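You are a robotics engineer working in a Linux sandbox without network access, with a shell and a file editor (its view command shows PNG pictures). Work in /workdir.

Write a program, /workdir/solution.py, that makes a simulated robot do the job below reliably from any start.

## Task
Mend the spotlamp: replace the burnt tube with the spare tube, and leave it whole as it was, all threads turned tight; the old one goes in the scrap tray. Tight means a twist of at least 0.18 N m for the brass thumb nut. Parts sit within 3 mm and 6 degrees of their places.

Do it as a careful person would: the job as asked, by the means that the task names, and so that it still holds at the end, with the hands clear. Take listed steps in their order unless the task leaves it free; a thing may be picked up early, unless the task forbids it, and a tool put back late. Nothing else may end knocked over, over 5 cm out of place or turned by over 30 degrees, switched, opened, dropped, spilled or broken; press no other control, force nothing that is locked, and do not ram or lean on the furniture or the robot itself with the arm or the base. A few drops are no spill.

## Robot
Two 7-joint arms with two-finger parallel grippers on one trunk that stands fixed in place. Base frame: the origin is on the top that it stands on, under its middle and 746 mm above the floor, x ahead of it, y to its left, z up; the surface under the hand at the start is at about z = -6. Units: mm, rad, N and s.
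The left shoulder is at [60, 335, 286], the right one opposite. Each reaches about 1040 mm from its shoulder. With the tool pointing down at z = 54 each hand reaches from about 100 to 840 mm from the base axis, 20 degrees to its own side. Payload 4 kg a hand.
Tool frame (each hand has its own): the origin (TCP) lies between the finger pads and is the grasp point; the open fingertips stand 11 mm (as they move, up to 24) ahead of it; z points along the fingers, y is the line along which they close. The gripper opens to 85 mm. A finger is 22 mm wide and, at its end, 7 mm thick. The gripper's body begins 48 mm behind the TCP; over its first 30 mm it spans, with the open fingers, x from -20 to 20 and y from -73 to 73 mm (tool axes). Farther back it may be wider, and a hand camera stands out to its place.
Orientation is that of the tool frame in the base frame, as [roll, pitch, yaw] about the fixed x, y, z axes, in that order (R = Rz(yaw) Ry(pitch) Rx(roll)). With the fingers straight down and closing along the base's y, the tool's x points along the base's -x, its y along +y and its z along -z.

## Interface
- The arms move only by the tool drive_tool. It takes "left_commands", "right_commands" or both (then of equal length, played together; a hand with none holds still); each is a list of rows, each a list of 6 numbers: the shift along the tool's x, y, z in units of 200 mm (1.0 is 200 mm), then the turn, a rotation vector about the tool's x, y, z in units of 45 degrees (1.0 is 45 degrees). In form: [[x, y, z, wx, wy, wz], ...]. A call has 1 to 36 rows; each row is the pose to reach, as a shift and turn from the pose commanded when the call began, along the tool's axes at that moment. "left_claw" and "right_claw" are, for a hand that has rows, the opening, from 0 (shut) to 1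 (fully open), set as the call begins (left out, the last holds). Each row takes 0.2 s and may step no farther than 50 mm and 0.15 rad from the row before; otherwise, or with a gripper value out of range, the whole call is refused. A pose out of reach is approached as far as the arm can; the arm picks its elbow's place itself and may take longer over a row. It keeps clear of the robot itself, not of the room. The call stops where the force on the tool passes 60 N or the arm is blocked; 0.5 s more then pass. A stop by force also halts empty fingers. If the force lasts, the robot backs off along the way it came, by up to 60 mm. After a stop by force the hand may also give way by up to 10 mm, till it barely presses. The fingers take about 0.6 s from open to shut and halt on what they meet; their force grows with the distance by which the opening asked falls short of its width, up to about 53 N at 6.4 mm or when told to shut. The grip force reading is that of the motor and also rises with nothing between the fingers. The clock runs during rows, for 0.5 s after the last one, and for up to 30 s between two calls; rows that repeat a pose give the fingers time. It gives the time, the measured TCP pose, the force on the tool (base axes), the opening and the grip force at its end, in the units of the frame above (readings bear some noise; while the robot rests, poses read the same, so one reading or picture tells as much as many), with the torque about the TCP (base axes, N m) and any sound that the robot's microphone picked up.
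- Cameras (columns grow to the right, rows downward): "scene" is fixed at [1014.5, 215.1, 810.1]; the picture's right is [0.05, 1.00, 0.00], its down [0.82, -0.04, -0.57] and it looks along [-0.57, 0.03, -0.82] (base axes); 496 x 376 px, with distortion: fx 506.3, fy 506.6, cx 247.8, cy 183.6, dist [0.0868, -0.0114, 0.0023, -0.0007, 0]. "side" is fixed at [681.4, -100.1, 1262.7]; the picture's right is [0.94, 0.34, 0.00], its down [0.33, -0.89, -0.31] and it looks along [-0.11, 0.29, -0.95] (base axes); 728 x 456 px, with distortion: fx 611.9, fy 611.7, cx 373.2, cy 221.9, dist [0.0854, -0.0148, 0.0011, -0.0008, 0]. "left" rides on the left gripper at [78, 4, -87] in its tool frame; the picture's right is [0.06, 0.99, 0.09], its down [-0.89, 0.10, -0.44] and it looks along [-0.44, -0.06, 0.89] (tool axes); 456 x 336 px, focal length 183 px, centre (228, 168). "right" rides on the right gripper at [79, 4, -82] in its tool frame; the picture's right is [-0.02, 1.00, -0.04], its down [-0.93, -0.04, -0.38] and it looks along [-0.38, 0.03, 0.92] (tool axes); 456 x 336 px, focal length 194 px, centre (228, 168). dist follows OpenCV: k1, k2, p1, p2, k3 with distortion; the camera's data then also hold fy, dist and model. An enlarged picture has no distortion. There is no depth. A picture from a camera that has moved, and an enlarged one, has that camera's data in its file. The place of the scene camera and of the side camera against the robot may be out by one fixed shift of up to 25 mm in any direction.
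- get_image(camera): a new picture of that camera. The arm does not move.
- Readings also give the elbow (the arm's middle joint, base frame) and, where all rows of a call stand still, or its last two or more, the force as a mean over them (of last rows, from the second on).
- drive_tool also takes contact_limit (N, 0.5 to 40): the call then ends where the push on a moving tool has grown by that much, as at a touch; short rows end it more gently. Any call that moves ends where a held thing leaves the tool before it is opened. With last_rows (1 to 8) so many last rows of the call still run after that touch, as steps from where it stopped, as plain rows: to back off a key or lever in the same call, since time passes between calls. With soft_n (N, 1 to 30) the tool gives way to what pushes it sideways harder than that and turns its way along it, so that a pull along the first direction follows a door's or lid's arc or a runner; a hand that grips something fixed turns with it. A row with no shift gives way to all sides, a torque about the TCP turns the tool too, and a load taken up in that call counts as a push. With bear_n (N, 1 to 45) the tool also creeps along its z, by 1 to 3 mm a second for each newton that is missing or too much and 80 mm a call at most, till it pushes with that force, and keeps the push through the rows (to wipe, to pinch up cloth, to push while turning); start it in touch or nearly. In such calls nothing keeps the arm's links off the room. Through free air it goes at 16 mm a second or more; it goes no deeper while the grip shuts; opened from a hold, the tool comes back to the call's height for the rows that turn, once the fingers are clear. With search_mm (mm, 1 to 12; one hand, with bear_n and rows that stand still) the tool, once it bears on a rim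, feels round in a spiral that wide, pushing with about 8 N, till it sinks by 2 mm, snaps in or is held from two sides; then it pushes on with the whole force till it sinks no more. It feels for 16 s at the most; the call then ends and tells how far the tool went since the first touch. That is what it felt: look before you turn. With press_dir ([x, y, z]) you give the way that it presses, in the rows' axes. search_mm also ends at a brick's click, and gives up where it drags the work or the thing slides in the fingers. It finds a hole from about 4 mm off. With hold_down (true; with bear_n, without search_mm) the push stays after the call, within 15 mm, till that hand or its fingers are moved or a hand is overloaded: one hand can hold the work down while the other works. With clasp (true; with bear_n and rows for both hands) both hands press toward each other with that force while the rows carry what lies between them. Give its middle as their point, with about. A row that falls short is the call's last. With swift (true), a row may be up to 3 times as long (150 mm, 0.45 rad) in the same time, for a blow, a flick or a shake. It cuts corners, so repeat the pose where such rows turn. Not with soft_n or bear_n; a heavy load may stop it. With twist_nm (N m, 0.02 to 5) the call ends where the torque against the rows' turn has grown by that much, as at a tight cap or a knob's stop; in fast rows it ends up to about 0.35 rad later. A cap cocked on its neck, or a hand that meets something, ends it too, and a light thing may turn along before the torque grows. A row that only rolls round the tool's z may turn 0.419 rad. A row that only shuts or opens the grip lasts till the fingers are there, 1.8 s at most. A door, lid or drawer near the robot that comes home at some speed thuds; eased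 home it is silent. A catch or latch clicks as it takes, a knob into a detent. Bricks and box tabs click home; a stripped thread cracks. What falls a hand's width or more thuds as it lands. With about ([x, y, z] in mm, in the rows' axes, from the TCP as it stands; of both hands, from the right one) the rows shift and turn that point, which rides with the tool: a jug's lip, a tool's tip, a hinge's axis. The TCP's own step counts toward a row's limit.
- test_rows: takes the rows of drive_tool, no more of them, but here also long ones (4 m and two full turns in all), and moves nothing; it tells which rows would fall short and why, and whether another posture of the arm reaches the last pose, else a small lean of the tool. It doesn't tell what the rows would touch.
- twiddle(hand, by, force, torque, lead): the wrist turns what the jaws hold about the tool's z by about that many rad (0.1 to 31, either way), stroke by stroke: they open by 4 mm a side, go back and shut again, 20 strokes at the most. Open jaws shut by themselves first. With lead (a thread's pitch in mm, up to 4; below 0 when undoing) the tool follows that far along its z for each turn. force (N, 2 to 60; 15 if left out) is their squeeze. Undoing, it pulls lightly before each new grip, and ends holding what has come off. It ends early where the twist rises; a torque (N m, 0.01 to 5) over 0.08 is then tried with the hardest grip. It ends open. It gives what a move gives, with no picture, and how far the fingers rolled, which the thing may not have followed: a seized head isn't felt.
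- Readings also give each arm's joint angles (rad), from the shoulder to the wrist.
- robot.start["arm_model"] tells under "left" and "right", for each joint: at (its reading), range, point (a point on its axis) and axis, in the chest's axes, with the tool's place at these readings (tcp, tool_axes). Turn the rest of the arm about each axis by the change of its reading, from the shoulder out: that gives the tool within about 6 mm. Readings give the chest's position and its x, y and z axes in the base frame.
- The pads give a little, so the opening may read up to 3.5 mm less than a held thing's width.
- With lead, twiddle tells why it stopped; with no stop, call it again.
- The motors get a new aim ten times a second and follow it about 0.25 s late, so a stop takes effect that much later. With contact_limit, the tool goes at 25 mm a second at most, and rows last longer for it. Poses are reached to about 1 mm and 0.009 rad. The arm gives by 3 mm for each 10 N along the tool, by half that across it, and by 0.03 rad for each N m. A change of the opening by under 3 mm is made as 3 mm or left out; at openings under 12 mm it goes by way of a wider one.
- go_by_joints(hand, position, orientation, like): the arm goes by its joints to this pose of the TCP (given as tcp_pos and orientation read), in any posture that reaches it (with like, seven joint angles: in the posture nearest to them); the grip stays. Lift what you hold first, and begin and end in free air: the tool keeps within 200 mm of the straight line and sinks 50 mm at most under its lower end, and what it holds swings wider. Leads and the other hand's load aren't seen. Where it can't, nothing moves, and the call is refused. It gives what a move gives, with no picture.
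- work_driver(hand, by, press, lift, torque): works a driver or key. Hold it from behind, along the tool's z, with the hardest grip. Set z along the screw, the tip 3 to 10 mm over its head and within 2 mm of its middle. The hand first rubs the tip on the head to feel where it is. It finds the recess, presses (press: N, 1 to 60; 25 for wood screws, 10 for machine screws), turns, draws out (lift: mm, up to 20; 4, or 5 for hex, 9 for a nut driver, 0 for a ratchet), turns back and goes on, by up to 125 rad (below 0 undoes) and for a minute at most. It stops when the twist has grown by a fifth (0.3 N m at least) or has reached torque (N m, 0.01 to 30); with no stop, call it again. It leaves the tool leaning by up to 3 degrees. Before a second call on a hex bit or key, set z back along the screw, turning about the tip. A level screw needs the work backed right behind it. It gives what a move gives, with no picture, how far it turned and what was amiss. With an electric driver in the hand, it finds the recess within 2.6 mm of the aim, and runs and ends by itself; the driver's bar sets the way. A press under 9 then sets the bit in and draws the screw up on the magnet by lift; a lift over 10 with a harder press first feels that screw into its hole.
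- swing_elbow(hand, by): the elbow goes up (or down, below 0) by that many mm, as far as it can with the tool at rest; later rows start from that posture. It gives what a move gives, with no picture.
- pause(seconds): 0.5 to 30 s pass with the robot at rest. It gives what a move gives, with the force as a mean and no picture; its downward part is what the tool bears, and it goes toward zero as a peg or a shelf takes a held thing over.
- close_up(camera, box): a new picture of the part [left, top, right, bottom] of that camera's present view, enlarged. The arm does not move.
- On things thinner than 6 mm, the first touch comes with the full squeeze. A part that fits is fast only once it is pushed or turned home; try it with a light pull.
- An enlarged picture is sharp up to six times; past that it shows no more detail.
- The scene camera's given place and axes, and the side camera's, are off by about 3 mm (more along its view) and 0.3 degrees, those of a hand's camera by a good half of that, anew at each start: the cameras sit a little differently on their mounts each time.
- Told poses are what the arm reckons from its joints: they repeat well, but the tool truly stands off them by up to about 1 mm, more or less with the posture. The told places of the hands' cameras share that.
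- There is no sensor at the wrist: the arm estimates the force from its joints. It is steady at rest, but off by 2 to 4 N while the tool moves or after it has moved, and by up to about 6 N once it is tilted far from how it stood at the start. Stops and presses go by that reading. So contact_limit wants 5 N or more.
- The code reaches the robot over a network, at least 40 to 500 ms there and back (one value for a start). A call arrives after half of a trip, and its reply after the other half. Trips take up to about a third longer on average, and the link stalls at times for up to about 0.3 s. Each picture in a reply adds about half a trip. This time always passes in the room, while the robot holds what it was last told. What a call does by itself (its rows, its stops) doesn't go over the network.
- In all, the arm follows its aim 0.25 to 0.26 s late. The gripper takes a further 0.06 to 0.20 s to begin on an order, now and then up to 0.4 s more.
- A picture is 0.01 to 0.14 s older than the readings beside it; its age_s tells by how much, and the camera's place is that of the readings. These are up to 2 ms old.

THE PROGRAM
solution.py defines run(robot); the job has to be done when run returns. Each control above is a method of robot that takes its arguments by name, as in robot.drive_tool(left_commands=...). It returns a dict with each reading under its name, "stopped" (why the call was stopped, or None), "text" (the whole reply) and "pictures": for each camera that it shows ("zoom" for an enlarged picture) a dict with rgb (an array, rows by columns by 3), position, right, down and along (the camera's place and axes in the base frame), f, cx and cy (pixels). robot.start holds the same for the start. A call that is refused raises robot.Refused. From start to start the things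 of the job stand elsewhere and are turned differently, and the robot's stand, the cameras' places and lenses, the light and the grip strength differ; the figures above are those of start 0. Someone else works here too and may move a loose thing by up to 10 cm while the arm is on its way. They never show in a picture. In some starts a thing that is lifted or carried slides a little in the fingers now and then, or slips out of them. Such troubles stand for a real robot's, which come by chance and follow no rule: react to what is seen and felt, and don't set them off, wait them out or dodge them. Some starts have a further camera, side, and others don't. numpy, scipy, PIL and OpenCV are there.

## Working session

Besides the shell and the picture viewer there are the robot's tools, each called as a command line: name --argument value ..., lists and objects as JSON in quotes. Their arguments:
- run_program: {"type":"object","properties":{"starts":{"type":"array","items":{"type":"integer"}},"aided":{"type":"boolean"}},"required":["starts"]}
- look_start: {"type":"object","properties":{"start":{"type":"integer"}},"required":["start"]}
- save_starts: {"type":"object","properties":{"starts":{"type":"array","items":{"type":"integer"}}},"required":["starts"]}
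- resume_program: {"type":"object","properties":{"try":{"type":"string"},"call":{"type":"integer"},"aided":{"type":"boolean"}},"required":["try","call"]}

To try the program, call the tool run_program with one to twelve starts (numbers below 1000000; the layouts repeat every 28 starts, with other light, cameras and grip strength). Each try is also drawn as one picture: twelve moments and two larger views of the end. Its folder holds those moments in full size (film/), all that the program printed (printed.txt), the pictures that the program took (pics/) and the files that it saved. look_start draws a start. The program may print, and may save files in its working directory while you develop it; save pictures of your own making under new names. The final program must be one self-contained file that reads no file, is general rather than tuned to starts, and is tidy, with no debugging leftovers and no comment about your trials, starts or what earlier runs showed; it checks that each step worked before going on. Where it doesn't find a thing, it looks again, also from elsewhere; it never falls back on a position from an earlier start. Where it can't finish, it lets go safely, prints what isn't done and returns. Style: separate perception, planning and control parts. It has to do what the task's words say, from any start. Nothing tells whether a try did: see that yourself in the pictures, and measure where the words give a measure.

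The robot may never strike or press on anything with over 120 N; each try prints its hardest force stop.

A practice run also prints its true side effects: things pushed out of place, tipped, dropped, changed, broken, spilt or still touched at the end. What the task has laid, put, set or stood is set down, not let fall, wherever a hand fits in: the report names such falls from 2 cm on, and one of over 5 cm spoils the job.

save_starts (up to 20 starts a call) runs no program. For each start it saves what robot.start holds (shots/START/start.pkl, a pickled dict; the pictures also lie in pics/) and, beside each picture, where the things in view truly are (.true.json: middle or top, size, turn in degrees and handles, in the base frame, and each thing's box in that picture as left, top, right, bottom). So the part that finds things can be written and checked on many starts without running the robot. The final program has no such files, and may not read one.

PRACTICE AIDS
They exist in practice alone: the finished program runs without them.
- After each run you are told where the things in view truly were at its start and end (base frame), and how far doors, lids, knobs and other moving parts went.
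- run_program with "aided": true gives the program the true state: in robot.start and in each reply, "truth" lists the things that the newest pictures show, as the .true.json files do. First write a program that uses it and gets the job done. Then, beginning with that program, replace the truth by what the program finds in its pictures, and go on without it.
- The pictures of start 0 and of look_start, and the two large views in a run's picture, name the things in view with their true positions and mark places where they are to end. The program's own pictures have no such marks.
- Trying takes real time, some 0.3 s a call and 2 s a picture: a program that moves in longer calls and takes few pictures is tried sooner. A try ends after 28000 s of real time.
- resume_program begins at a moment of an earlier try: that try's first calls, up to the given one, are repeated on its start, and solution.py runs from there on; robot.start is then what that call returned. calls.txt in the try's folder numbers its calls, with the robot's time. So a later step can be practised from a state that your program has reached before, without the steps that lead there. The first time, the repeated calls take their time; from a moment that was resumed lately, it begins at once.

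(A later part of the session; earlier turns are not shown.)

run_program --starts '[104,116,118,119,121,123,124,125]' --aided true

```text
start 104: the program ran to its end; ended at 1597 s after 500 calls; force stops 0; side effects: none; picture: runs/046_start104/film.png
truly, at the start (base frame, mm): lamp housing middle [515.0, -217.0, 33.0], turned -16.0 degrees; tube middle [506.0, -249.0, 32.0], turned -16.0 degrees; spare tube middle [744.0, -395.0, 3.0], turned -156.0 degrees; tube middle [524.0, -185.0, 32.0], turned -16.0 degrees; tube retainer middle [515.0, -217.0, 47.0], turned -16.0 degrees; filter screen middle [515.0, -217.0, 65.0], turned -16.0 degrees; safety grille middle [515.0, -217.0, 74.0], turned -16.0 degrees; brass thumb nut middle [428.0, -192.0, 72.0], turned -16.0 degrees; brass thumb nut middle [603.0, -242.0, 72.0], turned -16.0 degrees; burnt tube middle [515.0, -217.0, 32.0], turned -16.0 degrees; scrap top [770.0, -218.0, -5.0], turned 124.0 degrees; spotlamp leaflet middle [530.0, 0.0, 132.0], turned 3.0 degrees; ointment mill leaflet middle [481.0, 272.0, 132.0], turned -175.0 degrees
truly, at the end (base frame, mm): lamp housing middle [515.0, -217.0, 33.0], turned -16.0 degrees; tube middle [506.0, -249.0, 32.0], turned -16.0 degrees; spare tube middle [516.0, -217.0, 32.0], turned 164.0 degrees; tube middle [524.0, -185.0, 32.0], turned -16.0 degrees; tube retainer middle [516.0, -217.0, 47.0], turned -16.0 degrees; filter screen middle [516.0, -217.0, 65.0], turned -16.0 degrees; safety grille middle [515.0, -216.0, 74.0], turned -16.0 degrees; brass thumb nut middle [428.0, -192.0, 72.0], turned 111.0 degrees; brass thumb nut middle [602.0, -242.0, 72.0], turned 167.0 degrees; burnt tube middle [770.0, -217.0, 2.0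], turned 33.0 degrees; scrap top [770.0, -218.0, -5.0], turned 124.0 degrees; spotlamp leaflet middle [530.0, 0.0, 132.0], turned 3.0 degrees; gear guard middle [213.0, 467.0, 50.0], turned -175.0 degrees; gear guard middle [154.0, 435.0, 50.0], turned 18.0 degrees; outlet chute middle [293.0, 639.0, 26.0], turned -85.0 degrees; hopper middle [177.0, 631.0, 11.0], turned -175.0 degrees
The spotlamp is mended.

start 116: the program ran to its end; ended at 1594 s after 552 calls; force stops 0; side effects: none; picture: runs/046_start116/film.png
truly, at the start (base frame, mm): lamp housing middle [594.0, 207.0, 36.0], turned 20.0 degrees; tube middle [605.0, 177.0, 35.0], turned 20.0 degrees; spare tube middle [548.0, 390.0, 3.0], turned 28.0 degrees; tube middle [583.0, 237.0, 35.0], turned 20.0 degrees; tube retainer middle [594.0, 207.0, 49.0], turned 20.0 degrees; filter screen middle [594.0, 207.0, 66.0], turned 20.0 degrees; safety grille middle [594.0, 207.0, 74.0], turned 20.0 degrees; brass thumb nut middle [513.0, 177.0, 72.0], turned 20.0 degrees; brass thumb nut middle [675.0, 236.0, 72.0], turned 20.0 degrees; burnt tube middle [594.0, 207.0, 35.0], turned 20.0 degrees; scrap top [715.0, 446.0, -1.0], turned 48.0 degrees; spotlamp leaflet middle [390.0, 488.0, 119.0], turned 37.0 degrees; scrap tray middle [715.0, 446.0, 9.0], turned 48.0 degrees; ointment mill leaflet middle [165.0, 613.0, 119.0], turned -137.0 degrees
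truly, at the end (base frame, mm): lamp housing middle [592.0, 210.0, 36.0], turned 20.0 degrees; tube middle [603.0, 180.0, 35.0], turned 20.0 degrees; spare tube middle [592.0, 210.0, 35.0], turned 20.0 degrees; tube middle [581.0, 239.0, 35.0], turned 20.0 degrees; tube retainer middle [592.0, 209.0, 49.0], turned 20.0 degrees; filter screen middle [592.0, 209.0, 66.0], turned 20.0 degrees; safety grille middle [591.0, 210.0, 74.0], turned 20.0 degrees; brass thumb nut middle [511.0, 180.0, 72.0], turned -176.0 degrees; brass thumb nut middle [673.0, 239.0, 72.0], turned 174.0 degrees; burnt tube middle [716.0, 445.0, 6.0], turned -42.0 degrees; scrap top [715.0, 447.0, -1.0], turned 48.0 degrees; spotlamp leaflet middle [390.0, 488.0, 119.0], turned 37.0 degrees
Setback: the tube retainer does not show in the fingers as it should.
Setback: the filter screen is no longer where it was.
The spotlamp is mended.

start 118: the program ran to its end; ended at 1743 s after 493 calls; force stops 0; side effects: none; picture: runs/046_start118/film.png
truly, at the start (base frame, mm): lamp housing middle [608.0, -8.0, 38.0], turned 50.0 degrees; tube middle [632.0, -29.0, 37.0], turned 50.0 degrees; spare tube middle [709.0, 248.0, 4.0], turned 49.0 degrees; tube middle [583.0, 13.0, 37.0], turned 50.0 degrees; tube retainer middle [608.0, -8.0, 52.0], turned 50.0 degrees; filter screen middle [608.0, -8.0, 69.0], turned 50.0 degrees; safety grille middle [608.0, -8.0, 77.0], turned 50.0 degrees; brass thumb nut middle [551.0, -75.0, 75.0], turned 50.0 degrees; brass thumb nut middle [665.0, 59.0, 77.0], turned 38.0 degrees; burnt tube middle [608.0, -8.0, 37.0], turned 50.0 degrees; scrap top [878.0, 231.0, 0.0], turned 36.0 degrees; spotlamp leaflet middle [551.0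, 323.0, 124.0], turned 33.0 degrees; ointment mill leaflet middle [385.0, 502.0, 124.0], turned -149.0 degrees
truly, at the end (base frame, mm): lamp housing middle [608.0, -8.0, 38.0], turned 50.0 degrees; tube middle [633.0, -29.0, 37.0], turned 50.0 degrees; spare tube middle [608.0, -8.0, 37.0], turned 50.0 degrees; tube middle [583.0, 12.0, 37.0], turned 50.0 degrees; tube retainer middle [608.0, -8.0, 52.0], turned 50.0 degrees; filter screen middle [608.0, -8.0, 69.0], turned 50.0 degrees; safety grille middle [608.0, -8.0, 77.0], turned 50.0 degrees; brass thumb nut middle [551.0, -76.0, 75.0], turned 20.0 degrees; brass thumb nut middle [664.0, 60.0, 75.0], turned 9.0 degrees; burnt tube middle [888.0, 238.0, 8.0], turned -54.0 degrees; scrap top [878.0, 232.0, 0.0], turned 36.0 degrees
The spotlamp is mended.

start 119: the program ran to its end; ended at 2458 s after 751 calls; force stops 0; side effects: none; picture: runs/046_start119/film.png
truly, at the start (base frame, mm): 
truly, at the end (base frame, mm): lamp housing middle [528.0, 48.0, 35.0], turned 55.0 degrees; tube middle [556.0, 28.0, 34.0], turned 55.0 degrees; spare tube middle [528.0, 47.0, 34.0], turned -125.0 degrees; tube middle [501.0, 66.0, 34.0], turned 55.0 degrees; tube retainer middle [529.0, 48.0, 50.0], turned 55.0 degrees; filter screen middle [529.0, 49.0, 67.0], turned 55.0 degrees; safety grille middle [527.0, 48.0, 76.0], turned 55.0 degrees; brass thumb nut middle [476.0, -27.0, 74.0], turned 75.0 degrees; brass thumb nut middle [580.0, 123.0, 74.0], turned -50.0 degrees; burnt tube middle [654.0, 272.0, 4.0], turned 36.0 degrees; scrap top [651.0, 274.0, -3.0], turned -54.0 degrees; scrap tray middle [651.0, 274.0, 7.0], turned -54.0 degrees; spotlamp leaflet middle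 [503.0, 404.0, 132.0], turned 34.0 degrees
Setback: the filter screen is no longer where it was.
Setback: the far thumb nut did not come tight on the grille.
The spotlamp is mended.

start 121: the program ran to its end; ended at 1761 s after 497 calls; force stops 0; side effects: none; picture: runs/046_start121/film.png
truly, at the start (base frame, mm): lamp housing middle [447.0, -182.0, 35.0], turned -38.0 degrees; tube middle [427.0, -208.0, 34.0], turned -38.0 degrees; spare tube middle [677.0, -263.0, 2.0], turned 53.0 degrees; tube middle [466.0, -157.0, 34.0], turned -38.0 degrees; tube retainer middle [447.0, -182.0, 49.0], turned -38.0 degrees; filter screen middle [447.0, -182.0, 66.0], turned -38.0 degrees; safety grille middle [447.0, -182.0, 74.0], turned -38.0 degrees; brass thumb nut middle [378.0, -129.0, 72.0], turned -38.0 degrees; brass thumb nut middle [516.0, -236.0, 72.0], turned -38.0 degrees; burnt tube middle [447.0, -182.0, 34.0], turned -38.0 degrees; scrap top [770.0, -123.0, -2.0], turned -100.0 degrees; spotlamp leaflet middle [628.0, 134.0, 138.0], turned 5.0 degrees; ointment mill leaflet middle [484.0, 351.0, 138.0], turned -173.0 degrees
truly, at the end (base frame, mm): lamp housing middle [447.0, -183.0, 35.0], turned -38.0 degrees; tube middle [427.0, -208.0, 34.0], turned -38.0 degrees; spare tube middle [447.0, -183.0, 34.0], turned -38.0 degrees; tube middle [466.0, -158.0, 34.0], turned -38.0 degrees; tube retainer middle [447.0, -182.0, 49.0], turned -38.0 degrees; filter screen middle [448.0, -182.0, 66.0], turned -38.0 degrees; safety grille middle [446.0, -182.0, 75.0], turned -38.0 degrees; brass thumb nut middle [378.0, -129.0, 72.0], turned 162.0 degrees; brass thumb nut middle [515.0, -236.0, 74.0], turned -125.0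 degrees; burnt tube middle [770.0, -123.0, 5.0], turned -10.0 degrees; scrap top [770.0, -123.0, -2.0], turned -100.0 degrees; gear guard middle [189.0, 517.0, 51.0], turned -175.0 degrees; gear guard middle [137.0, 487.0, 51.0], turned 10.0 degrees; ointment mill leaflet middle [484.0, 351.0, 138.0], turned -173.0 degrees
The spotlamp is mended.

start 123: the program ran to its end; ended at 1817 s after 510 calls; force stops 0; side effects: none; picture: runs/046_start123/film.png
truly, at the start (base frame, mm): lamp housing middle [532.0, 179.0, 40.0], turned 91.0 degrees; tube middle [565.0, 180.0, 39.0], turned 91.0 degrees; spare tube middle [801.0, 283.0, 19.0], turned -155.0 degrees; tube middle [498.0, 178.0, 39.0], turned 91.0 degrees; tube retainer middle [532.0, 179.0, 55.0], turned 91.0 degrees; filter screen middle [532.0, 179.0, 72.0], turned 91.0 degrees; safety grille middle [532.0, 179.0, 81.0], turned 91.0 degrees; brass thumb nut middle [534.0, 86.0, 79.0], turned 91.0 degrees; brass thumb nut middle [529.0, 271.0, 79.0], turned 91.0 degrees; burnt tube middle [532.0, 179.0, 39.0], turned 91.0 degrees; scrap top [707.0, 387.0, 1.0], turned 95.0 degrees; spotlamp leaflet middle [458.0, 519.0, 125.0], turned 37.0 degrees; ointment mill leaflet middle [207.0, 599.0, 125.0], turned -138.0 degrees; scrap tray middle [707.0, 387.0, 12.0], turned 95.0 degrees
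truly, at the end (base frame, mm): lamp housing middle [531.0, 178.0, 40.0], turned 91.0 degrees; tube middle [565.0, 179.0, 39.0], turned 91.0 degrees; spare tube middle [531.0, 177.0, 39.0], turned 91.0 degrees; tube middle [498.0, 178.0, 39.0], turned 91.0 degrees; tube retainer middle [532.0, 178.0, 55.0], turned 91.0 degrees; filter screen middle [532.0, 178.0, 72.0], turned 91.0 degrees; safety grille middle [532.0, 179.0, 81.0], turned 91.0 degrees; brass thumb nut middle [533.0, 86.0, 79.0], turned 140.0 degrees; brass thumb nut middle [529.0, 271.0, 79.0], turned -179.0 degrees; burnt tube middle [708.0, 387.0, 9.0], turned -175.0 degrees; scrap top [707.0, 387.0, 1.0], turned 95.0 degrees; spotlamp leaflet middle [458.0, 519.0, 125.0], turned 37.0 degrees; scrap tray middle [707.0, 387.0, 12.0], turned 95.0 degrees
The spotlamp is mended.

start 124: the program ran to its end; ended at 1500 s after 469 calls; force stops 0; side effects: none; picture: runs/046_start124/film.png
truly, at the start (base frame, mm): lamp housing middle [604.0, -208.0, 40.0], turned 4.0 degrees; tube middle [606.0, -242.0, 39.0], turned 4.0 degrees; spare tube middle [761.0, -359.0, 5.0], turned 4.0 degrees; tube middle [602.0, -174.0, 39.0], turned 4.0 degrees; tube retainer middle [604.0, -208.0, 54.0], turned 4.0 degrees; filter screen middle [604.0, -208.0, 72.0], turned 4.0 degrees; safety grille middle [604.0, -208.0, 81.0], turned 4.0 degrees; brass thumb nut middle [512.0, -214.0, 80.0], turned -21.0 degrees; brass thumb nut middle [697.0, -202.0, 81.0], turned 170.0 degrees; burnt tube middle [604.0, -208.0, 39.0], turned 4.0 degrees; scrap top [801.0, -142.0, 1.0], turned 31.0 degrees; spotlamp leaflet middle [563.0, 46.0, 132.0], turned 14.0 degrees; ointment mill leaflet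 middle [479.0, 288.0, 132.0], turned -170.0 degrees
truly, at the end (base frame, mm): lamp housing middle [604.0, -208.0, 40.0], turned 4.0 degrees; tube middle [607.0, -242.0, 39.0], turned 4.0 degrees; spare tube middle [605.0, -207.0, 39.0], turned 4.0 degrees; tube middle [602.0, -174.0, 39.0], turned 4.0 degrees; tube retainer middle [605.0, -207.0, 54.0], turned 4.0 degrees; filter screen middle [604.0, -208.0, 72.0], turned 4.0 degrees; safety grille middle [605.0, -207.0, 81.0], turned 4.0 degrees; brass thumb nut middle [512.0, -214.0, 79.0], turned -137.0 degrees; brass thumb nut middle [697.0, -201.0, 79.0], turned -118.0 degrees; burnt tube middle [807.0, -140.0, 8.0], turned -59.0 degrees; scrap top [801.0, -142.0, 1.0], turned 31.0 degrees; spotlamp leaflet middle [563.0, 46.0, 132.0], turned 14.0 degrees; gear guard middle [180.0, 447.0, 57.0], turned -161.0 degrees; gear guard middle [138.0, 450.0, 57.0], turned 10.0 degrees; outlet chute middle [260.0, 638.0, 33.0], turned -80.0 degrees; clamp bar middle [300.0, 478.0, 7.0], turned -170.0 degrees
The spotlamp is mended.

start 125: the program ran to its end; ended at 1541 s after 487 calls; force stops 0; side effects: none; picture: runs/046_start125/film.png
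truly, at the start (base frame, mm): lamp housing middle [550.0, 413.0, 41.0], turned 49.0 degrees; tube middle [575.0, 391.0, 39.0], turned 49.0 degrees; spare tube middle [788.0, 355.0, 5.0], turned -140.0 degrees; tube middle [523.0, 435.0, 39.0], turned 49.0 degrees; tube retainer middle [550.0, 413.0, 55.0], turned 49.0 degrees; filter screen middle [550.0, 413.0, 73.0], turned 49.0 degrees; safety grille middle [550.0, 413.0, 82.0], turned 49.0 degrees; brass thumb nut middle [489.0, 342.0, 82.0], turned 22.0 degrees; brass thumb nut middle [610.0, 483.0, 82.0], turned -33.0 degrees; burnt tube middle [549.0, 413.0, 39.0], turned 49.0 degrees; scrap top [672.0, 555.0, 1.0], turned 45.0 degrees; spotlamp leaflet middle [363.0, 546.0, 141.0], turned 46.0 degrees; ointment mill leaflet middle [145.0, 658.0, 141.0], turned -132.0 degrees
truly, at the end (base frame, mm): lamp housing middle [549.0, 413.0, 41.0], turned 49.0 degrees; tube middle [575.0, 391.0, 39.0], turned 49.0 degrees; spare tube middle [549.0, 414.0, 39.0], turned -131.0 degrees; tube middle [523.0, 435.0, 39.0], turned 49.0 degrees; tube retainer middle [549.0, 413.0, 55.0], turned 49.0 degrees; filter screen middle [549.0, 413.0, 73.0], turned 49.0 degrees; safety grille middle [549.0, 413.0, 82.0], turned 50.0 degrees; brass thumb nut middle [488.0, 342.0, 80.0], turned -179.0 degrees; brass thumb nut middle [610.0, 484.0, 80.0], turned 142.0 degrees; burnt tube middle [674.0, 555.0, 9.0], turned -44.0 degrees; scrap top [673.0, 555.0, 1.0], turned 45.0 degrees; spotlamp leaflet middle [363.0, 546.0, 141.0], turned 46.0 degrees; scrap tray middle [673.0, 555.0, 12.0], turned 45.0 degrees; tube rest middle [773.0, 429.0, 8.0], turned 34.0 degrees
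The spotlamp is mended.
```

```bash
cd /workdir && n=$(grep -n "== step 10" runs/046_start121/log.txt | head -1 | cut -d: -f1); tail -n +$n runs/046_start121/log.txt | cut -c1-230; ls runs/046_start121; cat runs/046_start121/printed.txt | tail
```

```text
== step 10 put_back ['safety grille'] call 341
342 drive r 8 {'right_': 1.0} t 1072.4 [332.4, -272.5, 112.2] h-38.2 [-0.2 -0.2] F [1.2, -0.5, 1.7] Tz 0.17 w 84.8 g 0.1 j -0.99 j1 0.3 e690  
  * #64 recognise GRILLE [ 324.   -265.96   -5.39] yaw -38.0 tilt 0.3 d [0.79 0.81 0.24] sup 0.95 col 0.88 ('TRUE', [324.0, -266.0, 8.0], -38.0, 0, -6.0)
345 drive r 8 {'right_': 1.0} t 1075.9 [450.1, -182.5, 149.7] h-38.2 [ 0.1 -0.3] F [0.0, -0.6, 1.2] Tz -0.12 w 84.8 g 0.0 j -1.126 j1 0.6 e665  
  * #65 recognise SCREEN [ 448.25 -182.42   54.88] yaw -37.8 tilt 0.2 d [0.2  0.54 0.17] sup 0.98 col 0.98 ('TRUE', [448.0, -182.0, 66.0], -38.0, 0, 54.0)
  * #66 studs STUDS [ 446.78 -181.69   -5.22] yaw -37.5 tilt 0.0 d [-1.61 -0.32  0.03] sup 0.91 col 0.64 ('TRUE', [447.0, -182.0, 35.0], -38.0, 0, -6.0)
350 drive r 9 {'right_': 0.24} t 1080.8 [323.1, -266.7, 62.9] h-38.2 [0.1 0.3] F [0.2, -1.4, -0.5] Tz -0.01 w 20.8 g 0.0 j -1.037 j1 0.4 e669  
351 drive r 2  t 1082.0 [323.8, -266.4, 61.6] h-37.8 [0.4 0.2] F [-0.3, -0.7, -0.2] Tz -0.01 w 20.8 g 0.0 j -1.025 j1 0.4 e669  
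  * #67 recognise GRILLE [ 323.87 -266.28   -5.32] yaw -38.0 tilt 0.3 d [ 0.1  -0.32  0.08] sup 0.93 col 0.90 ('TRUE', [324.0, -266.0, 8.0], -38.0, 0, -6.0)
354 drive r 9 {'contac': 6.5} t 1085.7 [324.6, -266.5, 29.0] h-37.9 [0.5 0.1] F [-0.5, 0.4, 1.4] Tz -0.06 w 20.8 g 0.1 j -1.04 j1 0.4 e647  
  * short -0.530 [ 0.57 -0.38]
355 drive r 2  t 1087.0 [324.6, -266.5, 29.4] h-37.9 [0.5 0.1] F [-0.5, 0.4, 1.2] Tz -0.07 w 20.8 g 0.0 j -1.04 j1 0.4 e647  
356 drive r 2  t 1088.2 [323.3, -265.7, 30.3] h-38.3 [0.1 0.3] F [0.5, 0.7, 0.6] Tz -0.12 w 20.8 g 0.0 j -1.051 j1 0.4 e648  
357 drive r 2  t 1089.4 [324.2, -266.2, 29.0] h-38.3 [0.2 0.2] F [0.5, -0.2, 1.2] Tz -0.1 w 20.8 g 0.1 j -1.049 j1 0.4 e647  
358 drive r 3 {'right_': 0.0} t 1091.2 [324.4, -266.0, 28.9] h-37.9 [ 0.  -0.1] F [1.8, 0.0, 0.3] Tz -0.01 w 7.2 g 77.7 j -1.052 j1 0.4 e647  
359 drive r 5 {'contac': 10} t 1093.1 [324.1, -265.5, 51.2] h-37.9 [ 0.1 -0.1] F [1.3, -0.8, -0.4] Tz -0.01 w 7.2 g 77.8 j -1.035 j1 0.4 e663  
360 drive r 15  t 1096.9 [446.8, -182.4, 137.2] h-37.5 [-0.  0.] F [0.6, -1.2, -1.1] Tz -0.14 w 7.2 g 78.3 j -1.119 j1 0.6 e662  
  * #68 recognise GRILLE [ 446.92 -182.09  103.58] yaw -37.6 tilt 0.9 d [0.31 0.61 0.67] sup 0.98 col 0.93 ('TRUE', [447.0, -182.0, 116.0], -37.0, 0, 102.0)
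  * held [ 0.31 -0.61 -0.67] [ 0.21 -0.5  -0.05]
363 drive r 8  t 1100.5 [447.1, -181.9, 111.8] h-37.5 [-0.6 -0.9] F [-0.2, 0.0, 0.2] Tz 0.02 w 7.2 g 77.8 j -1.154 j1 0.6 e654  
364 drive r 2  t 1101.7 [446.3, -181.7, 112.4] h-37.0 [-0.6 -0.4] F [-0.1, 0.3, 0.0] Tz -0.11 w 7.2 g 77.8 j -1.14 j1 0.6 e654  
365 drive r 2  t 1102.9 [446.4, -181.5, 112.0] h-37.5 [-1.1 -0.3] F [0.0, -0.1, -0.1] Tz -0.03 w 7.2 g 77.5 j -1.155 j1 0.7 e653  
366 drive r 18 {'contac': 6.5} t 1106.7 [446.8, -181.7, 95.8] h-37.7 [-0.4 -0.6] F [-1.1, -0.8, 4.0] Tz 0.14 w 7.2 g 77.5 j -1.154 j1 0.6 e647 STOP stopped in row 15 (right hand): touch 
  * short 1.727 [ 0.43 -0.11]
367 drive r 3 {'right_': 0.22} t 1108.3 [446.6, -181.6, 95.6] h-37.6 [-0.9 -0.4] F [-0.2, 0.0, 0.3] Tz -0.01 w 19.2 g 0.1 j -1.161 j1 0.7 e647  
368 drive r 5  t 1110.2 [446.4, -181.0, 126.1] h-37.6 [-0.9 -0.4] F [-0.2, 0.9, 0.7] Tz 0.05 w 19.2 g 0.1 j -1.147 j1 0.7 e658  
369 drive r 3 {'right_': 1.0} t 1111.6 [448.3, -181.3, 155.2] h-37.3 [0.1 0.1] F [1.7, -0.2, 0.7] Tz -0.1 w 84.8 g 0.1 j -1.101 j1 0.6 e667  
  * #69 recognise GRILLE [ 447.23 -181.65   61.94] yaw -37.7 tilt 0.7 d [ 0.01 -0.06 -0.23] sup 0.97 col 0.88 ('TRUE', [447.0, -181.0, 75.0], -38.0, 1, 60.0)
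  * off 2.759
== step 11 do_up_nut ['far thumb nut'] call 371
372 drive r 3 {'right_': 1.0} t 1114.2 [448.4, -182.4, 153.7] h-37.8 [0.1 0.1] F [1.2, -0.1, 0.9] Tz -0.02 w 84.8 g 0.1 j -1.107 j1 0.6 e667  
  * #70 recognise GRILLE [ 447.19 -181.71   61.69] yaw -37.6 tilt 0.6 d [0.33 0.23 1.24] sup 0.97 col 0.88 ('TRUE', [447.0, -181.0, 75.0], -38.0, 1, 60.0)
  * #71 studs STUDS [ 446.96 -181.81   -5.24] yaw -37.5 tilt 0.0 d [-0.12 -0.22  0.01] sup 0.90 col 0.65 ('TRUE', [447.0, -182.0, 35.0], -38.0, 0, -6.0)
377 drive r 13 {'right_': 1.0} t 1119.9 [597.4, -82.3, 73.5] h-96.1 [-0.3 -0.3] F [1.6, 0.5, -0.8] Tz 0.09 w 84.8 g 0.1 j -2.032 j1 0.9 e552  
  * #72 recognise NUT [ 584.92 -157.16   -4.97] yaw 12.4 tilt 0.0 d [-3.24  2.6   0.28] sup 0.00 col 0.00 ('TRUE', [594.0, -113.0, 2.0], -76.0, 0, -6.0)
379 drive r 20 {'right_': 1.0} t 1125.7 [580.1, -161.3, 179.1] h18.4 [-0.1 -0. ] F [0.9, 0.3, -0.6] Tz -0.21 w 84.8 g 0.1 j -0.192 j1 0.4 e608  
  * rated [(np.float64(1.33), array([ 594., -113.,   -5.])), (np.float64(1.2), array([ 578., -290.,   -5.]))]
384 drive r 16 {'right_': 1.0} t 1131.8 [581.1, -84.5, 73.5] h-63.4 [0.3 0.2] F [0.6, 0.6, -0.7] Tz -0.11 w 84.8 g 0.0 j -1.552 j1 0.9 e562  
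  * #73 recognise NUT [ 594.87 -113.59   -5.22] yaw -3.9 tilt 0.0 d [ 0.62 -0.14  0.04] sup 0.91 col 0.95 ('TRUE', [594.0, -113.0, 2.0], -76.0, 0, -6.0)
  * LOST far thumb nut calls 9 off 0.727
386 drive r 16 {'right_': 0.44} t 1136.4 [594.1, -113.8, 53.7] h25.9 [-0.3 -0. ] F [-0.3, -0.2, 0.1] Tz 0.08 w 37.2 g 0.0 j -0.208 j1 0.6 e539  
387 drive r 2  t 1137.6 [594.7, -114.1, 52.8] h26.4 [ 0.2 -0.2] F [0.0, 0.0, 0.4] Tz 0.09 w 37.2 g 0.0 j -0.195 j1 0.6 e539  
  * #74 recognise NUT [ 594.87 -113.93   -5.16] yaw -3.9 tilt 0.0 d [ 0.02 -0.33  0.06] sup 0.94 col 0.95 ('TRUE', [594.0, -113.0, 2.0], -76.0, 0, -6.0)
389 drive r 8 {'contac': 6.5} t 1140.6 [594.3, -113.9, 21.6] h26.4 [ 0.2 -0.2] F [0.5, -1.2, 1.4] Tz 0.12 w 37.2 g 0.1 j -0.208 j1 0.6 e524  
  * short 0.371 [-0.57 -0.31]
390 drive r 2  t 1141.8 [595.7, -113.2, 21.8] h26.4 [ 0.2 -0.2] F [0.3, -0.7, 0.6] Tz 0.01 w 37.2 g 0.0 j -0.206 j1 0.6 e523  
391 drive r 2  t 1143.0 [595.1, -114.0, 21.7] h25.9 [-0.3 -0. ] F [0.3, -0.4, 0.7] Tz -0.06 w 37.2 g 0.1 j -0.216 j1 0.6 e523  
392 drive r 3 {'right_': 0.0} t 1144.8 [595.3, -114.1, 22.3] h25.9 [-0.3  0.4] F [0.3, -0.5, 1.8] Tz -0.09 w 24.0 g 78.0 j -0.209 j1 0.6 e522  
393 drive r 5 {'contac': 10} t 1146.7 [595.0, -113.9, 43.6] h25.9 [-0.3  0.4] F [1.7, -1.1, -0.5] Tz -0.04 w 24.0 g 78.0 j -0.201 j1 0.6 e533  
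394 drive r 13  t 1150.1 [440.1, -250.2, 139.3] h12.5 [ 0.1 -0.5] F [1.0, -0.4, -1.6] Tz 0.08 w 23.6 g 77.5 j -0.239 j1 0.1 e667  
  * #75 studs STUDS [ 445.98 -183.49   -5.24] yaw -37.5 tilt 0.0 d [ 0.24 -1.93  0.  ] sup 0.93 col 0.57 ('TRUE', [447.0, -182.0, 35.0], -38.0, 0, -6.0)
396 drive r 5  t 1152.5 [515.4, -236.8, 129.1] h-0.3 [-0.1  0.6] F [0.6, -0.3, -0.4] Tz -0.01 w 23.6 g 77.2 j -0.414 j1 0.2 e634  
  * #76 recognise NUT [ 514.66 -236.52  101.67] yaw -30.1 tilt 0.1 d [-0.31 -0.57  0.09] sup 0.99 col 0.95 ('TRUE', [515.0, -236.0, 108.0], -102.0, 0, 101.0)
  * held [-0.56  0.34 -0.08] [ 0. -0. -0.]
398 drive r 7  t 1155.3 [515.5, -236.9, 105.8] h-0.3 [-0.1  0.7] F [2.9, 0.2, 1.8] Tz 0.02 w 23.6 g 77.9 j -0.424 j1 0.2 e625  
399 drive r 13 {'contac': 6.5} t 1157.5 [516.0, -236.7, 99.1] h-0.3 [-0.   0.7] F [1.5, -0.2, 0.9] Tz -0.06 w 23.6 g 77.4 j -0.428 j1 0.2 e622 STOP stopped in row 7 (right hand): touch 
  * short 1.711 [ 0.3  -0.04]
400 drive r 3 {'right_': 0.4} t 1159.1 [515.2, -236.9, 99.9] h-0.3 [-0.   0.7] F [0.6, -0.4, -0.5] Tz -0.08 w 33.2 g 0.1 j -0.428 j1 0.2 e623  
401 drive r 3  t 1160.5 [515.7, -236.5, 98.3] h-0.3 [-0.1  0.2] F [0.0, 0.1, -0.2] Tz -0.02 w 33.2 g 0.0 j -0.435 j1 0.2 e623  
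402 drive r 2  t 1161.7 [515.6, -236.6, 98.1] h-0.3 [-0.1  0.2] F [-0.1, 0.0, -0.3] Tz -0.02 w 33.2 g 0.1 j -0.435 j1 0.2 e623  
403 twidd r 0 {'by': 16.0, 'force': 50.0, 'torque': 0.06, 'lead': 1.0} t 1228.0 [514.9, -236.2, 95.9] h162.9 [-0.1  0.5] F [0.0, -0.1, 1.1] Tz -0.29 w 35.2 g 0.1 j -3.004 j1 1.0 e583  ['fingers rolled: 16.005']
404 drive r 9  t 1230.6 [515.7, -236.1, 96.0] h-151.0 [-0.   0.2] F [-0.6, 1.7, 1.1] Tz 0.01 w 35.2 g 0.1 j -2.304 j1 0.9 e601  
405 drive r 2  t 1231.8 [515.3, -236.1, 95.7] h-150.9 [ 0.2 -0.1] F [-0.4, 1.3, 0.6] Tz -0.05 w 35.2 g 0.0 j -2.297 j1 0.9 e602  
406 twidd r 0 {'by': 16.0, 'force': 50.0, 'torque': 0.06, 'lead': 1.0} t 1293.8 [515.8, -236.5, 93.5] h158.5 [ 0.1 -0. ] F [1.5, 0.8, 1.5] Tz -0.07 w 35.2 g 0.0 j -3.04 j1 1.0 e577  ['fingers rolled: 13.439']
407 drive r 9  t 1296.4 [515.6, -236.1, 94.1] h-153.1 [0.2 0. ] F [1.4, -0.6, -0.1] Tz -0.02 w 35.2 g 0.1 j -2.32 j1 0.9 e599  
408 twidd r 0 {'by': 16.0, 'force': 50.0, 'torque': 0.06, 'lead': 1.0} t 1323.5 [515.9, -237.0, 93.7] h-30.0 [ 0.9 -0.5] F [-0.4, 0.4, -0.1] Tz 0.12 w 36.4 g 0.0 j -0.572 j1 0.5 e628 STOP the twist at the wrist rose to the torque 
409 drive r 3  t 1324.9 [514.8, -236.7, 93.7] h-30.0 [-0.2 -0.2] F [-0.2, 0.4, 0.5] Tz 0.03 w 36.4 g 0.1 j -0.593 j1 0.5 e628  
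410 twidd r 0 {'by': 16.0, 'force': 50.0, 'torque': 0.06, 'lead': 1.0} t 1336.8 [515.0, -236.3, 93.7] h-31.0 [-0.2 -0.2] F [0.6, -0.2, 1.6] Tz -0.07 w 35.6 g 0.1 j -0.611 j1 0.5 e627 STOP the twist at the wrist rose to the torque 
  * #77 watch GRILLE [ 446.93 -182.14   61.12] yaw -37.9 tilt 0.7 d [-0.06  1.65  0.69] sup 0.87 col 0.53 ('TRUE', [447.0, -182.0, 76.0], -38.0, 0, 62.0) REL -73
412 drive r 3  t 1339.2 [515.3, -235.4, 93.3] h-31.0 [-0.2 -0.2] F [1.1, -0.1, 1.2] Tz -0.02 w 35.6 g 0.1 j -0.613 j1 0.5 e627  
413 twidd r 0 {'by': 0.15, 'force': 50.0, 'torque': 0.13, 'lead': 1.0} t 1351.6 [515.1, -236.1, 93.5] h-35.7 [-0.4 -0. ] F [0.8, -0.1, 0.3] Tz -0.11 w 35.6 g 0.0 j -0.679 j1 0.6 e627 STOP the twist at the wrist rose to the torque 
  * #78 watch GRILLE [ 446.48 -181.49   60.96] yaw -37.7 tilt 0.3 d [-0.76  0.24  0.54] sup 0.87 col 0.50 ('TRUE', [447.0, -182.0, 76.0], -38.0, 0, 62.0) REL -78
415 drive r 3  t 1353.9 [515.2, -235.1, 93.7] h-35.7 [ 0.1 -0.2] F [0.3, -0.6, -0.4] Tz -0.1 w 35.6 g 0.2 j -0.672 j1 0.6 e627  
416 twidd r 0 {'by': 0.15, 'force': 50.0, 'torque': 0.32, 'lead': 1.0} t 1359.0 [514.3, -236.0, 93.7] h-44.3 [-0.1 -0.1] F [0.0, -0.7, -0.4] Tz -0.04 w 35.6 g 0.1 j -0.794 j1 0.6 e626  ['fingers rolled: 0.157']
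  * #79 watch GRILLE [ 446.95 -182.22   61.56] yaw -37.9 tilt 0.5 d [ 0.82 -0.29  1.14] sup 0.82 col 0.47 ('TRUE', [447.0, -182.0, 76.0], -38.0, 0, 62.0) REL -86
418 drive r 3  t 1361.3 [515.7, -235.1, 93.7] h-44.3 [-0.  0.] F [-0.1, -1.0, -0.2] Tz -0.11 w 35.6 g 0.1 j -0.794 j1 0.6 e626  
419 drive r 2  t 1362.6 [515.6, -236.2, 93.6] h-44.3 [-0.1 -0.1] F [0.0, -0.6, 0.0] Tz -0.07 w 35.6 g 0.0 j -0.792 j1 0.6 e626  
420 twidd r 0 {'by': 0.15, 'force': 50.0, 'torque': 0.32, 'lead': 1.0} t 1375.1 [515.2, -236.3, 93.6] h-49.9 [0.1 0.1] F [-0.4, -0.4, 1.1] Tz 0.01 w 36.0 g 0.1 j -0.869 j1 0.6 e625 STOP the twist at the wrist rose to the torque as
421 drive r 6  t 1377.1 [515.4, -236.6, 123.4] h-49.9 [-0.  0.] F [-1.0, 0.4, -1.3] Tz -0.09 w 36.0 g 0.1 j -0.885 j1 0.6 e637  
423 drive r 13 {'right_': 1.0} t 1381.1 [440.2, -250.9, 145.4] h12.4 [-0.1 -0. ] F [1.2, 0.5, -0.1] Tz 0.04 w 84.8 g 0.1 j 0.014 j1 0.4 e674  
  * #80 recognise NUT [ 515.45 -236.62   65.82] yaw -37.9 tilt 0.0 d [ 0.54 -0.79 -0.09] sup 0.99 col 0.95 ('TRUE', [516.0, -236.0, 74.0], -125.0, 0, 67.0)
  * #81 recognise NUT [ 515.5  -236.5    67.08] yaw -37.9 tilt 0.0 d [-0.03  0.12  1.26] sup 0.96 col 0.97 ('TRUE', [516.0, -236.0, 74.0], -125.0, 0, 67.0)
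  * raised 2.447
== step 12 do_up_nut ['near thumb nut'] call 424
425 drive r 9 {'right_': 1.0} t 1384.4 [448.4, -182.3, 153.5] h-37.8 [-0.  0.] F [-1.6, -0.9, 0.1] Tz -0.12 w 84.8 g 0.1 j -0.906 j1 0.9 e667  
  * #82 recognise GRILLE [ 446.79 -181.93   62.42] yaw -37.9 tilt 0.2 d [-0.3   0.13  1.99] sup 0.94 col 0.88 ('TRUE', [447.0, -182.0, 76.0], -38.0, 0, 62.0)
428 drive r 13 {'right_': 1.0} t 1388.9 [477.7, -405.4, 72.9] h24.0 [0.  0.1] F [0.5, 0.2, 0.1] Tz -0.16 w 84.8 g 0.1 j 0.569 j1 -0.4 e634  
  * #83 recognise NUT [ 546.86 -375.58   -4.66] yaw 8.8 tilt 0.0 d [-1.56 -0.29  0.59] sup 0.11 col 0.00 ('TRUE', [578.0, -289.0, 2.0], -98.0, 0, -6.0)
430 drive r 7 {'right_': 1.0} t 1392.1 [539.5, -377.9, 179.5] h24.0 [0.  0.1] F [-1.1, -0.8, -1.3] Tz -0.14 w 84.8 g 0.1 j 0.499 j1 -0.2 e649  
  * rated [(np.float64(1.23), array([ 578., -290.,   -5.]))]
435 drive r 13 {'right_': 1.0} t 1397.5 [577.9, -322.3, 73.9] h90.8 [-0.  0.] F [-0.2, -0.5, 0.9] Tz -0.07 w 84.8 g 0.0 j 1.337 j1 -0.2 e587  
  * #84 recognise NUT [ 578.55 -290.23   -5.55] yaw -0.0 tilt 0.0 d [ 0.31 -0.58 -0.3 ] sup 0.90 col 0.95 ('TRUE', [578.0, -289.0, 2.0], -98.0, 0, -6.0)
  * LOST near thumb nut calls 9 off 0.773
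437 drive r 15 {'right_': 0.44} t 1402.3 [579.5, -289.3, 52.8] h29.9 [ 0.  -0.2] F [-0.2, 2.3, -0.8] Tz 0.14 w 37.2 g 0.1 j 0.403 j1 0.1 e583  
438 drive r 2  t 1403.5 [578.3, -290.1, 52.8] h29.9 [ 0.  -0.2] F [0.0, 2.3, -0.9] Tz 0.14 w 37.2 g 0.2 j 0.405 j1 0.1 e584  
  * #85 recognise NUT [ 578.28 -290.02   -5.51] yaw -0.0 tilt 0.0 d [-0.27  0.2   0.04] sup 0.94 col 0.95 ('TRUE', [578.0, -289.0, 2.0], -98.0, 0, -6.0)
440 drive r 8 {'contac': 6.5} t 1406.5 [578.7, -290.5, 20.5] h29.9 [ 0.  -0.1] F [0.1, 0.1, 0.8] Tz -0.07 w 37.2 g 0.1 j 0.419 j1 0.1 e567  
  * short -0.396 [ 0.15 -0.28]
441 drive r 3 {'right_': 0.0} t 1408.3 [578.8, -290.5, 20.9] h29.9 [ 0.  -0.2] F [0.2, -0.1, 1.3] Tz -0.06 w 24.4 g 77.9 j 0.419 j1 0.1 e567  
442 drive r 5 {'contac': 10} t 1410.2 [578.6, -289.8, 43.0] h29.9 [ 0.  -0.2] F [0.9, 0.5, -2.0] Tz -0.09 w 24.4 g 78.1 j 0.419 j1 0.1 e579  
443 drive r 16  t 1414.2 [313.1, -171.3, 140.4] h33.2 [0.2 0.1] F [0.1, 0.5, -0.8] Tz -0.09 w 24.4 g 77.9 j -0.028 j1 1.0 e694  
  * #86 studs STUDS [ 447.49 -181.66   -5.25] yaw -37.9 tilt 0.0 d [ 0.38  0.64 -0.  ] sup 0.86 col 0.47 ('TRUE', [447.0, -183.0, 35.0], -38.0, 0, -6.0)
  * GAP 14.187
445 drive r 17  t 1419.1 [378.5, -128.3, 128.0] h-60.1 [-0.1 -0.1] F [1.1, -0.9, -1.5] Tz -0.18 w 24.4 g 77.9 j -1.431 j1 1.4 e670  
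  * #87 recognise NUT [ 378.29 -127.66  101.69] yaw -90.0 tilt 0.2 d [-0.33 -0.55  0.14] sup 0.95 col 0.95 ('TRUE', [378.0, -128.0, 109.0], 172.0, 0, 102.0)
  * held [-0.55  0.31 -0.14] [ 0. -0. -0.]
447 drive r 7  t 1421.9 [379.5, -129.5, 104.8] h-60.1 [-0.5 -0.2] F [0.6, 1.6, -0.3] Tz -0.06 w 24.4 g 78.1 j -1.414 j1 1.3 e661  
448 drive r 2  t 1423.1 [378.9, -128.4, 104.4] h-60.0 [-0.4  0.3] F [0.2, 0.9, 0.0] Tz 0.05 w 24.4 g 77.5 j -1.41 j1 1.3 e661  
449 drive r 2  t 1424.3 [379.8, -128.6, 105.5] h-60.1 [ 0.  -0.2] F [0.3, 0.9, -1.1] Tz -0.05 w 24.4 g 77.6 j -1.407 j1 1.3 e662  
450 drive r 2  t 1425.5 [378.4, -129.4, 104.2] h-60.1 [ 0.  -0.2] F [0.5, 1.2, -1.0] Tz -0.02 w 24.4 g 77.6 j -1.405 j1 1.3 e662  
451 drive r 2  t 1426.8 [379.4, -128.8, 104.7] h-60.1 [-0.4  0.3] F [0.4, 1.2, -0.9] Tz 0.0 w 24.4 g 77.5 j -1.408 j1 1.3 e661  
452 drive r 13 {'contac': 6.5} t 1429.4 [378.4, -128.8, 97.6] h-60.1 [-0.4  0.2] F [-1.1, 0.8, 0.1] Tz 0.09 w 24.4 g 77.9 j -1.403 j1 1.3 e658 STOP stopped in row 9 (right hand): touch 
  * short 1.343 [-0.75  0.06]
453 drive r 3 {'right_': 0.4} t 1431.0 [379.3, -129.3, 97.4] h-60.1 [-0.4  0.2] F [-0.3, 1.4, -0.6] Tz 0.08 w 34.4 g 0.1 j -1.401 j1 1.3 e658  
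454 drive r 3  t 1432.5 [378.3, -127.7, 97.2] h-60.1 [0.1 0.1] F [0.1, 0.3, -1.3] Tz -0.18 w 34.4 g 0.1 j -1.395 j1 1.3 e659  
455 drive r 2  t 1433.7 [378.0, -128.6, 97.3] h-60.1 [0.1 0.1] F [0.3, 0.4, -0.8] Tz -0.08 w 34.4 g 0.1 j -1.393 j1 1.3 e659  
456 twidd r 0 {'by': 16.0, 'force': 50.0, 'torque': 0.06, 'lead': 1.0} t 1497.4 [378.0, -129.3, 94.6] h169.2 [ 0.6 -0.1] F [-0.4, 0.6, 0.6] Tz 0.13 w 35.6 g 0.0 j -3.054 j1 1.9 e609  ['fingers rolled: 14.835']
457 drive r 9  t 1500.0 [377.8, -128.5, 94.8] h-141.8 [-0.2  0.1] F [0.3, -0.3, -0.1] Tz -0.01 w 35.6 g 0.0 j -2.342 j1 1.8 e626  
458 twidd r 0 {'by': 16.0, 'force': 50.0, 'torque': 0.06, 'lead': 1.0} t 1562.2 [378.1, -129.5, 92.8] h168.1 [0.7 0.5] F [0.8, 0.7, 1.2] Tz -0.07 w 34.8 g 0.1 j -3.061 j1 1.8 e606  ['fingers rolled: 13.439']
459 drive r 9  t 1564.8 [378.0, -128.5, 93.4] h-142.6 [0.1 0.1] F [-0.8, -1.5, 0.7] Tz -0.05 w 34.8 g 0.0 j -2.332 j1 1.8 e624  
460 twidd r 0 {'by': 16.0, 'force': 50.0, 'torque': 0.06, 'lead': 1.0} t 1633.1 [378.2, -129.3, 90.2] h167.0 [0.6 0.3] F [0.9, 0.5, -0.2] Tz -0.08 w 35.6 g 0.0 j -3.06 j1 1.9 e601  ['fingers rolled: 13.439']
461 drive r 9  t 1635.7 [378.4, -128.8, 91.2] h-143.5 [0.1 0.1] F [-0.3, 0.0, 1.3] Tz 0.01 w 35.6 g 0.0 j -2.349 j1 1.8 e624  
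462 drive r 2  t 1637.0 [378.4, -128.8, 91.1] h-143.6 [-0. -0.] F [-0.4, -0.3, 1.4] Tz 0.01 w 35.6 g 0.0 j -2.349 j1 1.8 e624  
463 twidd r 0 {'by': 16.0, 'force': 50.0, 'torque': 0.06, 'lead': 1.0} t 1664.1 [377.9, -129.1, 90.7] h-45.2 [-0.1 -0.3] F [1.0, -2.0, 0.9] Tz -0.01 w 35.2 g 0.1 j -1.03 j1 1.4 e654 STOP the twist at the wrist rose to the torque a
464 drive r 3  t 1665.5 [378.0, -128.2, 90.6] h-45.2 [-0.1 -0.3] F [0.6, -2.4, 1.2] Tz -0.03 w 35.2 g 0.1 j -1.031 j1 1.4 e653  
465 twidd r 0 {'by': 16.0, 'force': 50.0, 'torque': 0.06, 'lead': 1.0} t 1678.0 [377.6, -128.8, 91.7] h-52.2 [-0.1  0.3] F [-1.0, -0.1, -1.3] Tz -0.04 w 35.6 g 0.0 j -1.124 j1 1.5 e652 STOP the twist at the wrist rose to the torqu
  * #88 watch GRILLE [ 446.68 -181.77   61.25] yaw -37.8 tilt 0.7 d [-0.57 -0.59  0.83] sup 0.93 col 0.52 ('TRUE', [446.0, -182.0, 75.0], -38.0, 1, 60.0) REL -113
467 drive r 3  t 1680.4 [377.6, -128.8, 91.7] h-52.2 [-0.1  0.3] F [-1.0, 0.1, -1.3] Tz -0.05 w 35.6 g 0.1 j -1.124 j1 1.5 e652  
468 twidd r 0 {'by': 0.15, 'force': 50.0, 'torque': 0.13, 'lead': 1.0} t 1685.5 [377.5, -128.8, 91.5] h-60.7 [-0.2 -0.2] F [-1.7, 0.0, -1.1] Tz -0.09 w 35.6 g 0.0 j -1.248 j1 1.5 e652  ['fingers rolled: 0.157']
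  * #89 watch GRILLE [ 446.62 -182.     61.11] yaw -37.9 tilt 0.6 d [ 0.09 -0.21  0.69] sup 0.93 col 0.53 ('TRUE', [446.0, -182.0, 75.0], -38.0, 1, 60.0) REL -122
470 drive r 3  t 1688.0 [378.5, -128.2, 91.7] h-60.7 [0.4 0.2] F [-2.2, 0.4, -0.5] Tz 0.0 w 35.6 g 0.1 j -1.232 j1 1.5 e652  
471 drive r 2  t 1689.2 [378.4, -128.8, 92.1] h-61.2 [-0.1  0.3] F [-1.3, 0.4, -0.4] Tz 0.01 w 35.6 g 0.1 j -1.248 j1 1.5 e651  
472 twidd r 0 {'by': 0.15, 'force': 50.0, 'torque': 0.13, 'lead': 1.0} t 1694.3 [378.1, -129.1, 92.0] h-69.6 [-0.1  0.6] F [-1.2, 0.7, -0.4] Tz 0.02 w 35.6 g 0.0 j -1.361 j1 1.5 e649  ['fingers rolled: 0.157']
  * #90 watch GRILLE [ 446.54 -181.96   61.26] yaw -38.0 tilt 0.7 d [-0.08 -0.02  0.84] sup 0.93 col 0.59 ('TRUE', [446.0, -182.0, 75.0], -38.0, 1, 60.0) REL -130
474 drive r 3  t 1696.8 [378.1, -128.2, 91.9] h-69.6 [-0.2  0. ] F [-0.4, 0.7, -0.2] Tz -0.02 w 35.6 g 0.1 j -1.37 j1 1.5 e650  
475 twidd r 0 {'by': 0.15, 'force': 50.0, 'torque': 0.13, 'lead': 1.0} t 1709.2 [377.6, -128.3, 91.9] h-74.7 [-0.2  0.2] F [0.4, 0.9, -1.0] Tz -0.08 w 35.6 g 0.1 j -1.442 j1 1.5 e649 STOP the twist at the wrist rose to the torque 
  * #91 watch GRILLE [ 446.65 -182.28   61.31] yaw -37.9 tilt 0.6 d [ 0.28 -0.18  0.89] sup 0.92 col 0.57 ('TRUE', [446.0, -182.0, 75.0], -38.0, 1, 60.0) REL -136
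477 drive r 3  t 1711.7 [377.6, -128.3, 91.9] h-74.7 [-0.2  0.2] F [0.3, 1.0, -1.1] Tz -0.07 w 35.6 g 0.1 j -1.442 j1 1.5 e649  
478 drive r 2  t 1712.9 [378.1, -129.5, 91.8] h-74.7 [0.2 0. ] F [0.2, 1.1, -1.4] Tz 0.06 w 35.6 g 0.1 j -1.428 j1 1.5 e650  
479 drive r 2  t 1714.1 [378.5, -128.4, 91.9] h-74.7 [0.2 0. ] F [0.3, 0.8, -1.3] Tz -0.04 w 35.6 g 0.0 j -1.429 j1 1.5 e649  
480 twidd r 0 {'by': 0.15, 'force': 50.0, 'torque': 0.32, 'lead': 1.0} t 1719.2 [377.7, -128.6, 91.7] h-83.5 [0.2 0.1] F [0.4, -1.2, -0.1] Tz 0.08 w 35.6 g 0.0 j -1.55 j1 1.6 e648  ['fingers rolled: 0.157']
  * #92 watch GRILLE [ 446.71 -182.26   61.12] yaw -37.8 tilt 0.4 d [0.04 0.05 0.69] sup 0.90 col 0.51 ('TRUE', [446.0, -182.0, 75.0], -38.0, 1, 60.0) REL -145
482 drive r 3  t 1721.6 [378.7, -129.8, 92.0] h-83.5 [-0.2 -0.1] F [-0.2, -0.6, -0.2] Tz 0.0 w 35.6 g 0.1 j -1.559 j1 1.6 e647  
483 drive r 2  t 1722.9 [377.8, -128.3, 92.0] h-83.4 [-0.1 -0.2] F [0.4, -1.2, -0.2] Tz 0.01 w 35.6 g 0.1 j -1.562 j1 1.6 e647  
484 drive r 2  t 1724.1 [377.5, -129.4, 91.9] h-83.5 [-0.2 -0.1] F [0.1, -0.6, -0.4] Tz -0.02 w 35.6 g 0.1 j -1.559 j1 1.6 e648  
485 twidd r 0 {'by': 0.15, 'force': 50.0, 'torque': 0.32, 'lead': 1.0} t 1729.2 [377.9, -129.3, 92.0] h-91.9 [-0.1  0.3] F [0.6, 0.5, -0.6] Tz -0.18 w 35.6 g 0.1 j -1.67 j1 1.6 e645  ['fingers rolled: 0.157']
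  * #93 watch GRILLE [ 446.74 -182.01   60.93] yaw -37.8 tilt 0.5 d [-0.13  0.21  0.51] sup 0.92 col 0.51 ('TRUE', [446.0, -182.0, 75.0], -38.0, 1, 60.0) REL -153
487 drive r 3  t 1731.7 [378.0, -128.5, 91.9] h-91.9 [ 0.3 -0.3] F [0.7, 0.4, -0.5] Tz -0.05 w 35.6 g 0.0 j -1.667 j1 1.6 e646  
488 twidd r 0 {'by': 0.15, 'force': 50.0, 'torque': 0.32, 'lead': 1.0} t 1744.1 [377.9, -128.5, 91.9] h-97.5 [ 0.3 -0.2] F [0.2, 0.9, 0.2] Tz -0.14 w 35.6 g 0.0 j -1.745 j1 1.6 e645 STOP the twist at the wrist rose to the torque a
489 drive r 6  t 1746.2 [377.8, -128.4, 121.8] h-97.5 [ 0.3 -0.2] F [0.0, 0.6, 0.0] Tz -0.05 w 35.6 g 0.0 j -1.805 j1 1.7 e657  
  * GAP 13.128
491 drive r 23 {'right_': 1.0} t 1752.2 [313.1, -170.5, 144.2] h33.1 [-0.  -0.1] F [-0.5, -0.6, 0.2] Tz 0.07 w 85.2 g 0.1 j 0.044 j1 1.2 e695  
  * #94 recognise NUT [ 377.65 -129.16   64.57] yaw -37.8 tilt 0.0 d [-0.05 -0.54 -0.06] sup 0.94 col 0.95 ('TRUE', [378.0, -129.0, 72.0], 162.0, 0, 65.0)
  * #95 recognise NUT [ 377.88 -129.25   66.12] yaw -37.8 tilt 0.0 d [0.23 0.07 1.55] sup 0.95 col 0.97 ('TRUE', [378.0, -129.0, 72.0], 162.0, 0, 65.0)
  * raised 1.492
== step 13 leave_lamp [] call 492
493 drive r 12 {'right_': 1.0} t 1756.1 [448.6, -181.5, 152.7] h-37.7 [0.  0.4] F [-0.5, -0.5, -0.2] Tz -0.08 w 85.2 g 0.1 j -0.798 j1 1.0 e663  
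  * #96 recognise GRILLE [ 446.47 -182.04   61.66] yaw -37.7 tilt 0.8 d [-0.2  -0.18  1.23] sup 0.94 col 0.89 ('TRUE', [446.0, -182.0, 75.0], -38.0, 1, 60.0)
496 drive r 3 {'right_': 1.0} t 1758.6 [448.4, -181.5, 152.8] h-37.7 [0.  0.4] F [-0.6, -0.4, -0.4] Tz -0.09 w 85.2 g 0.0 j -0.796 j1 1.0 e663  
497 drive r 7  t 1760.8 [447.0, -182.1, 370.0] h-37.7 [-0.1  0.3] F [0.8, 1.0, 0.3] Tz -0.06 w 85.2 g 0.0 j -0.913 j1 1.1 e693  
real 2167 s cpu 45
calls.txt
film
film.png
fits.pkl
log.txt
pics
printed.txt
solution.py
state_10_341.bin
state_11_371.bin
state_12_424.bin
state_13_492.bin
state_1_57.bin
state_2_83.bin
state_3_128.bin
state_4_144.bin
state_5_163.bin
state_6_193.bin
state_7_223.bin
state_8_258.bin
state_9_298.bin
The spotlamp is mended.
```

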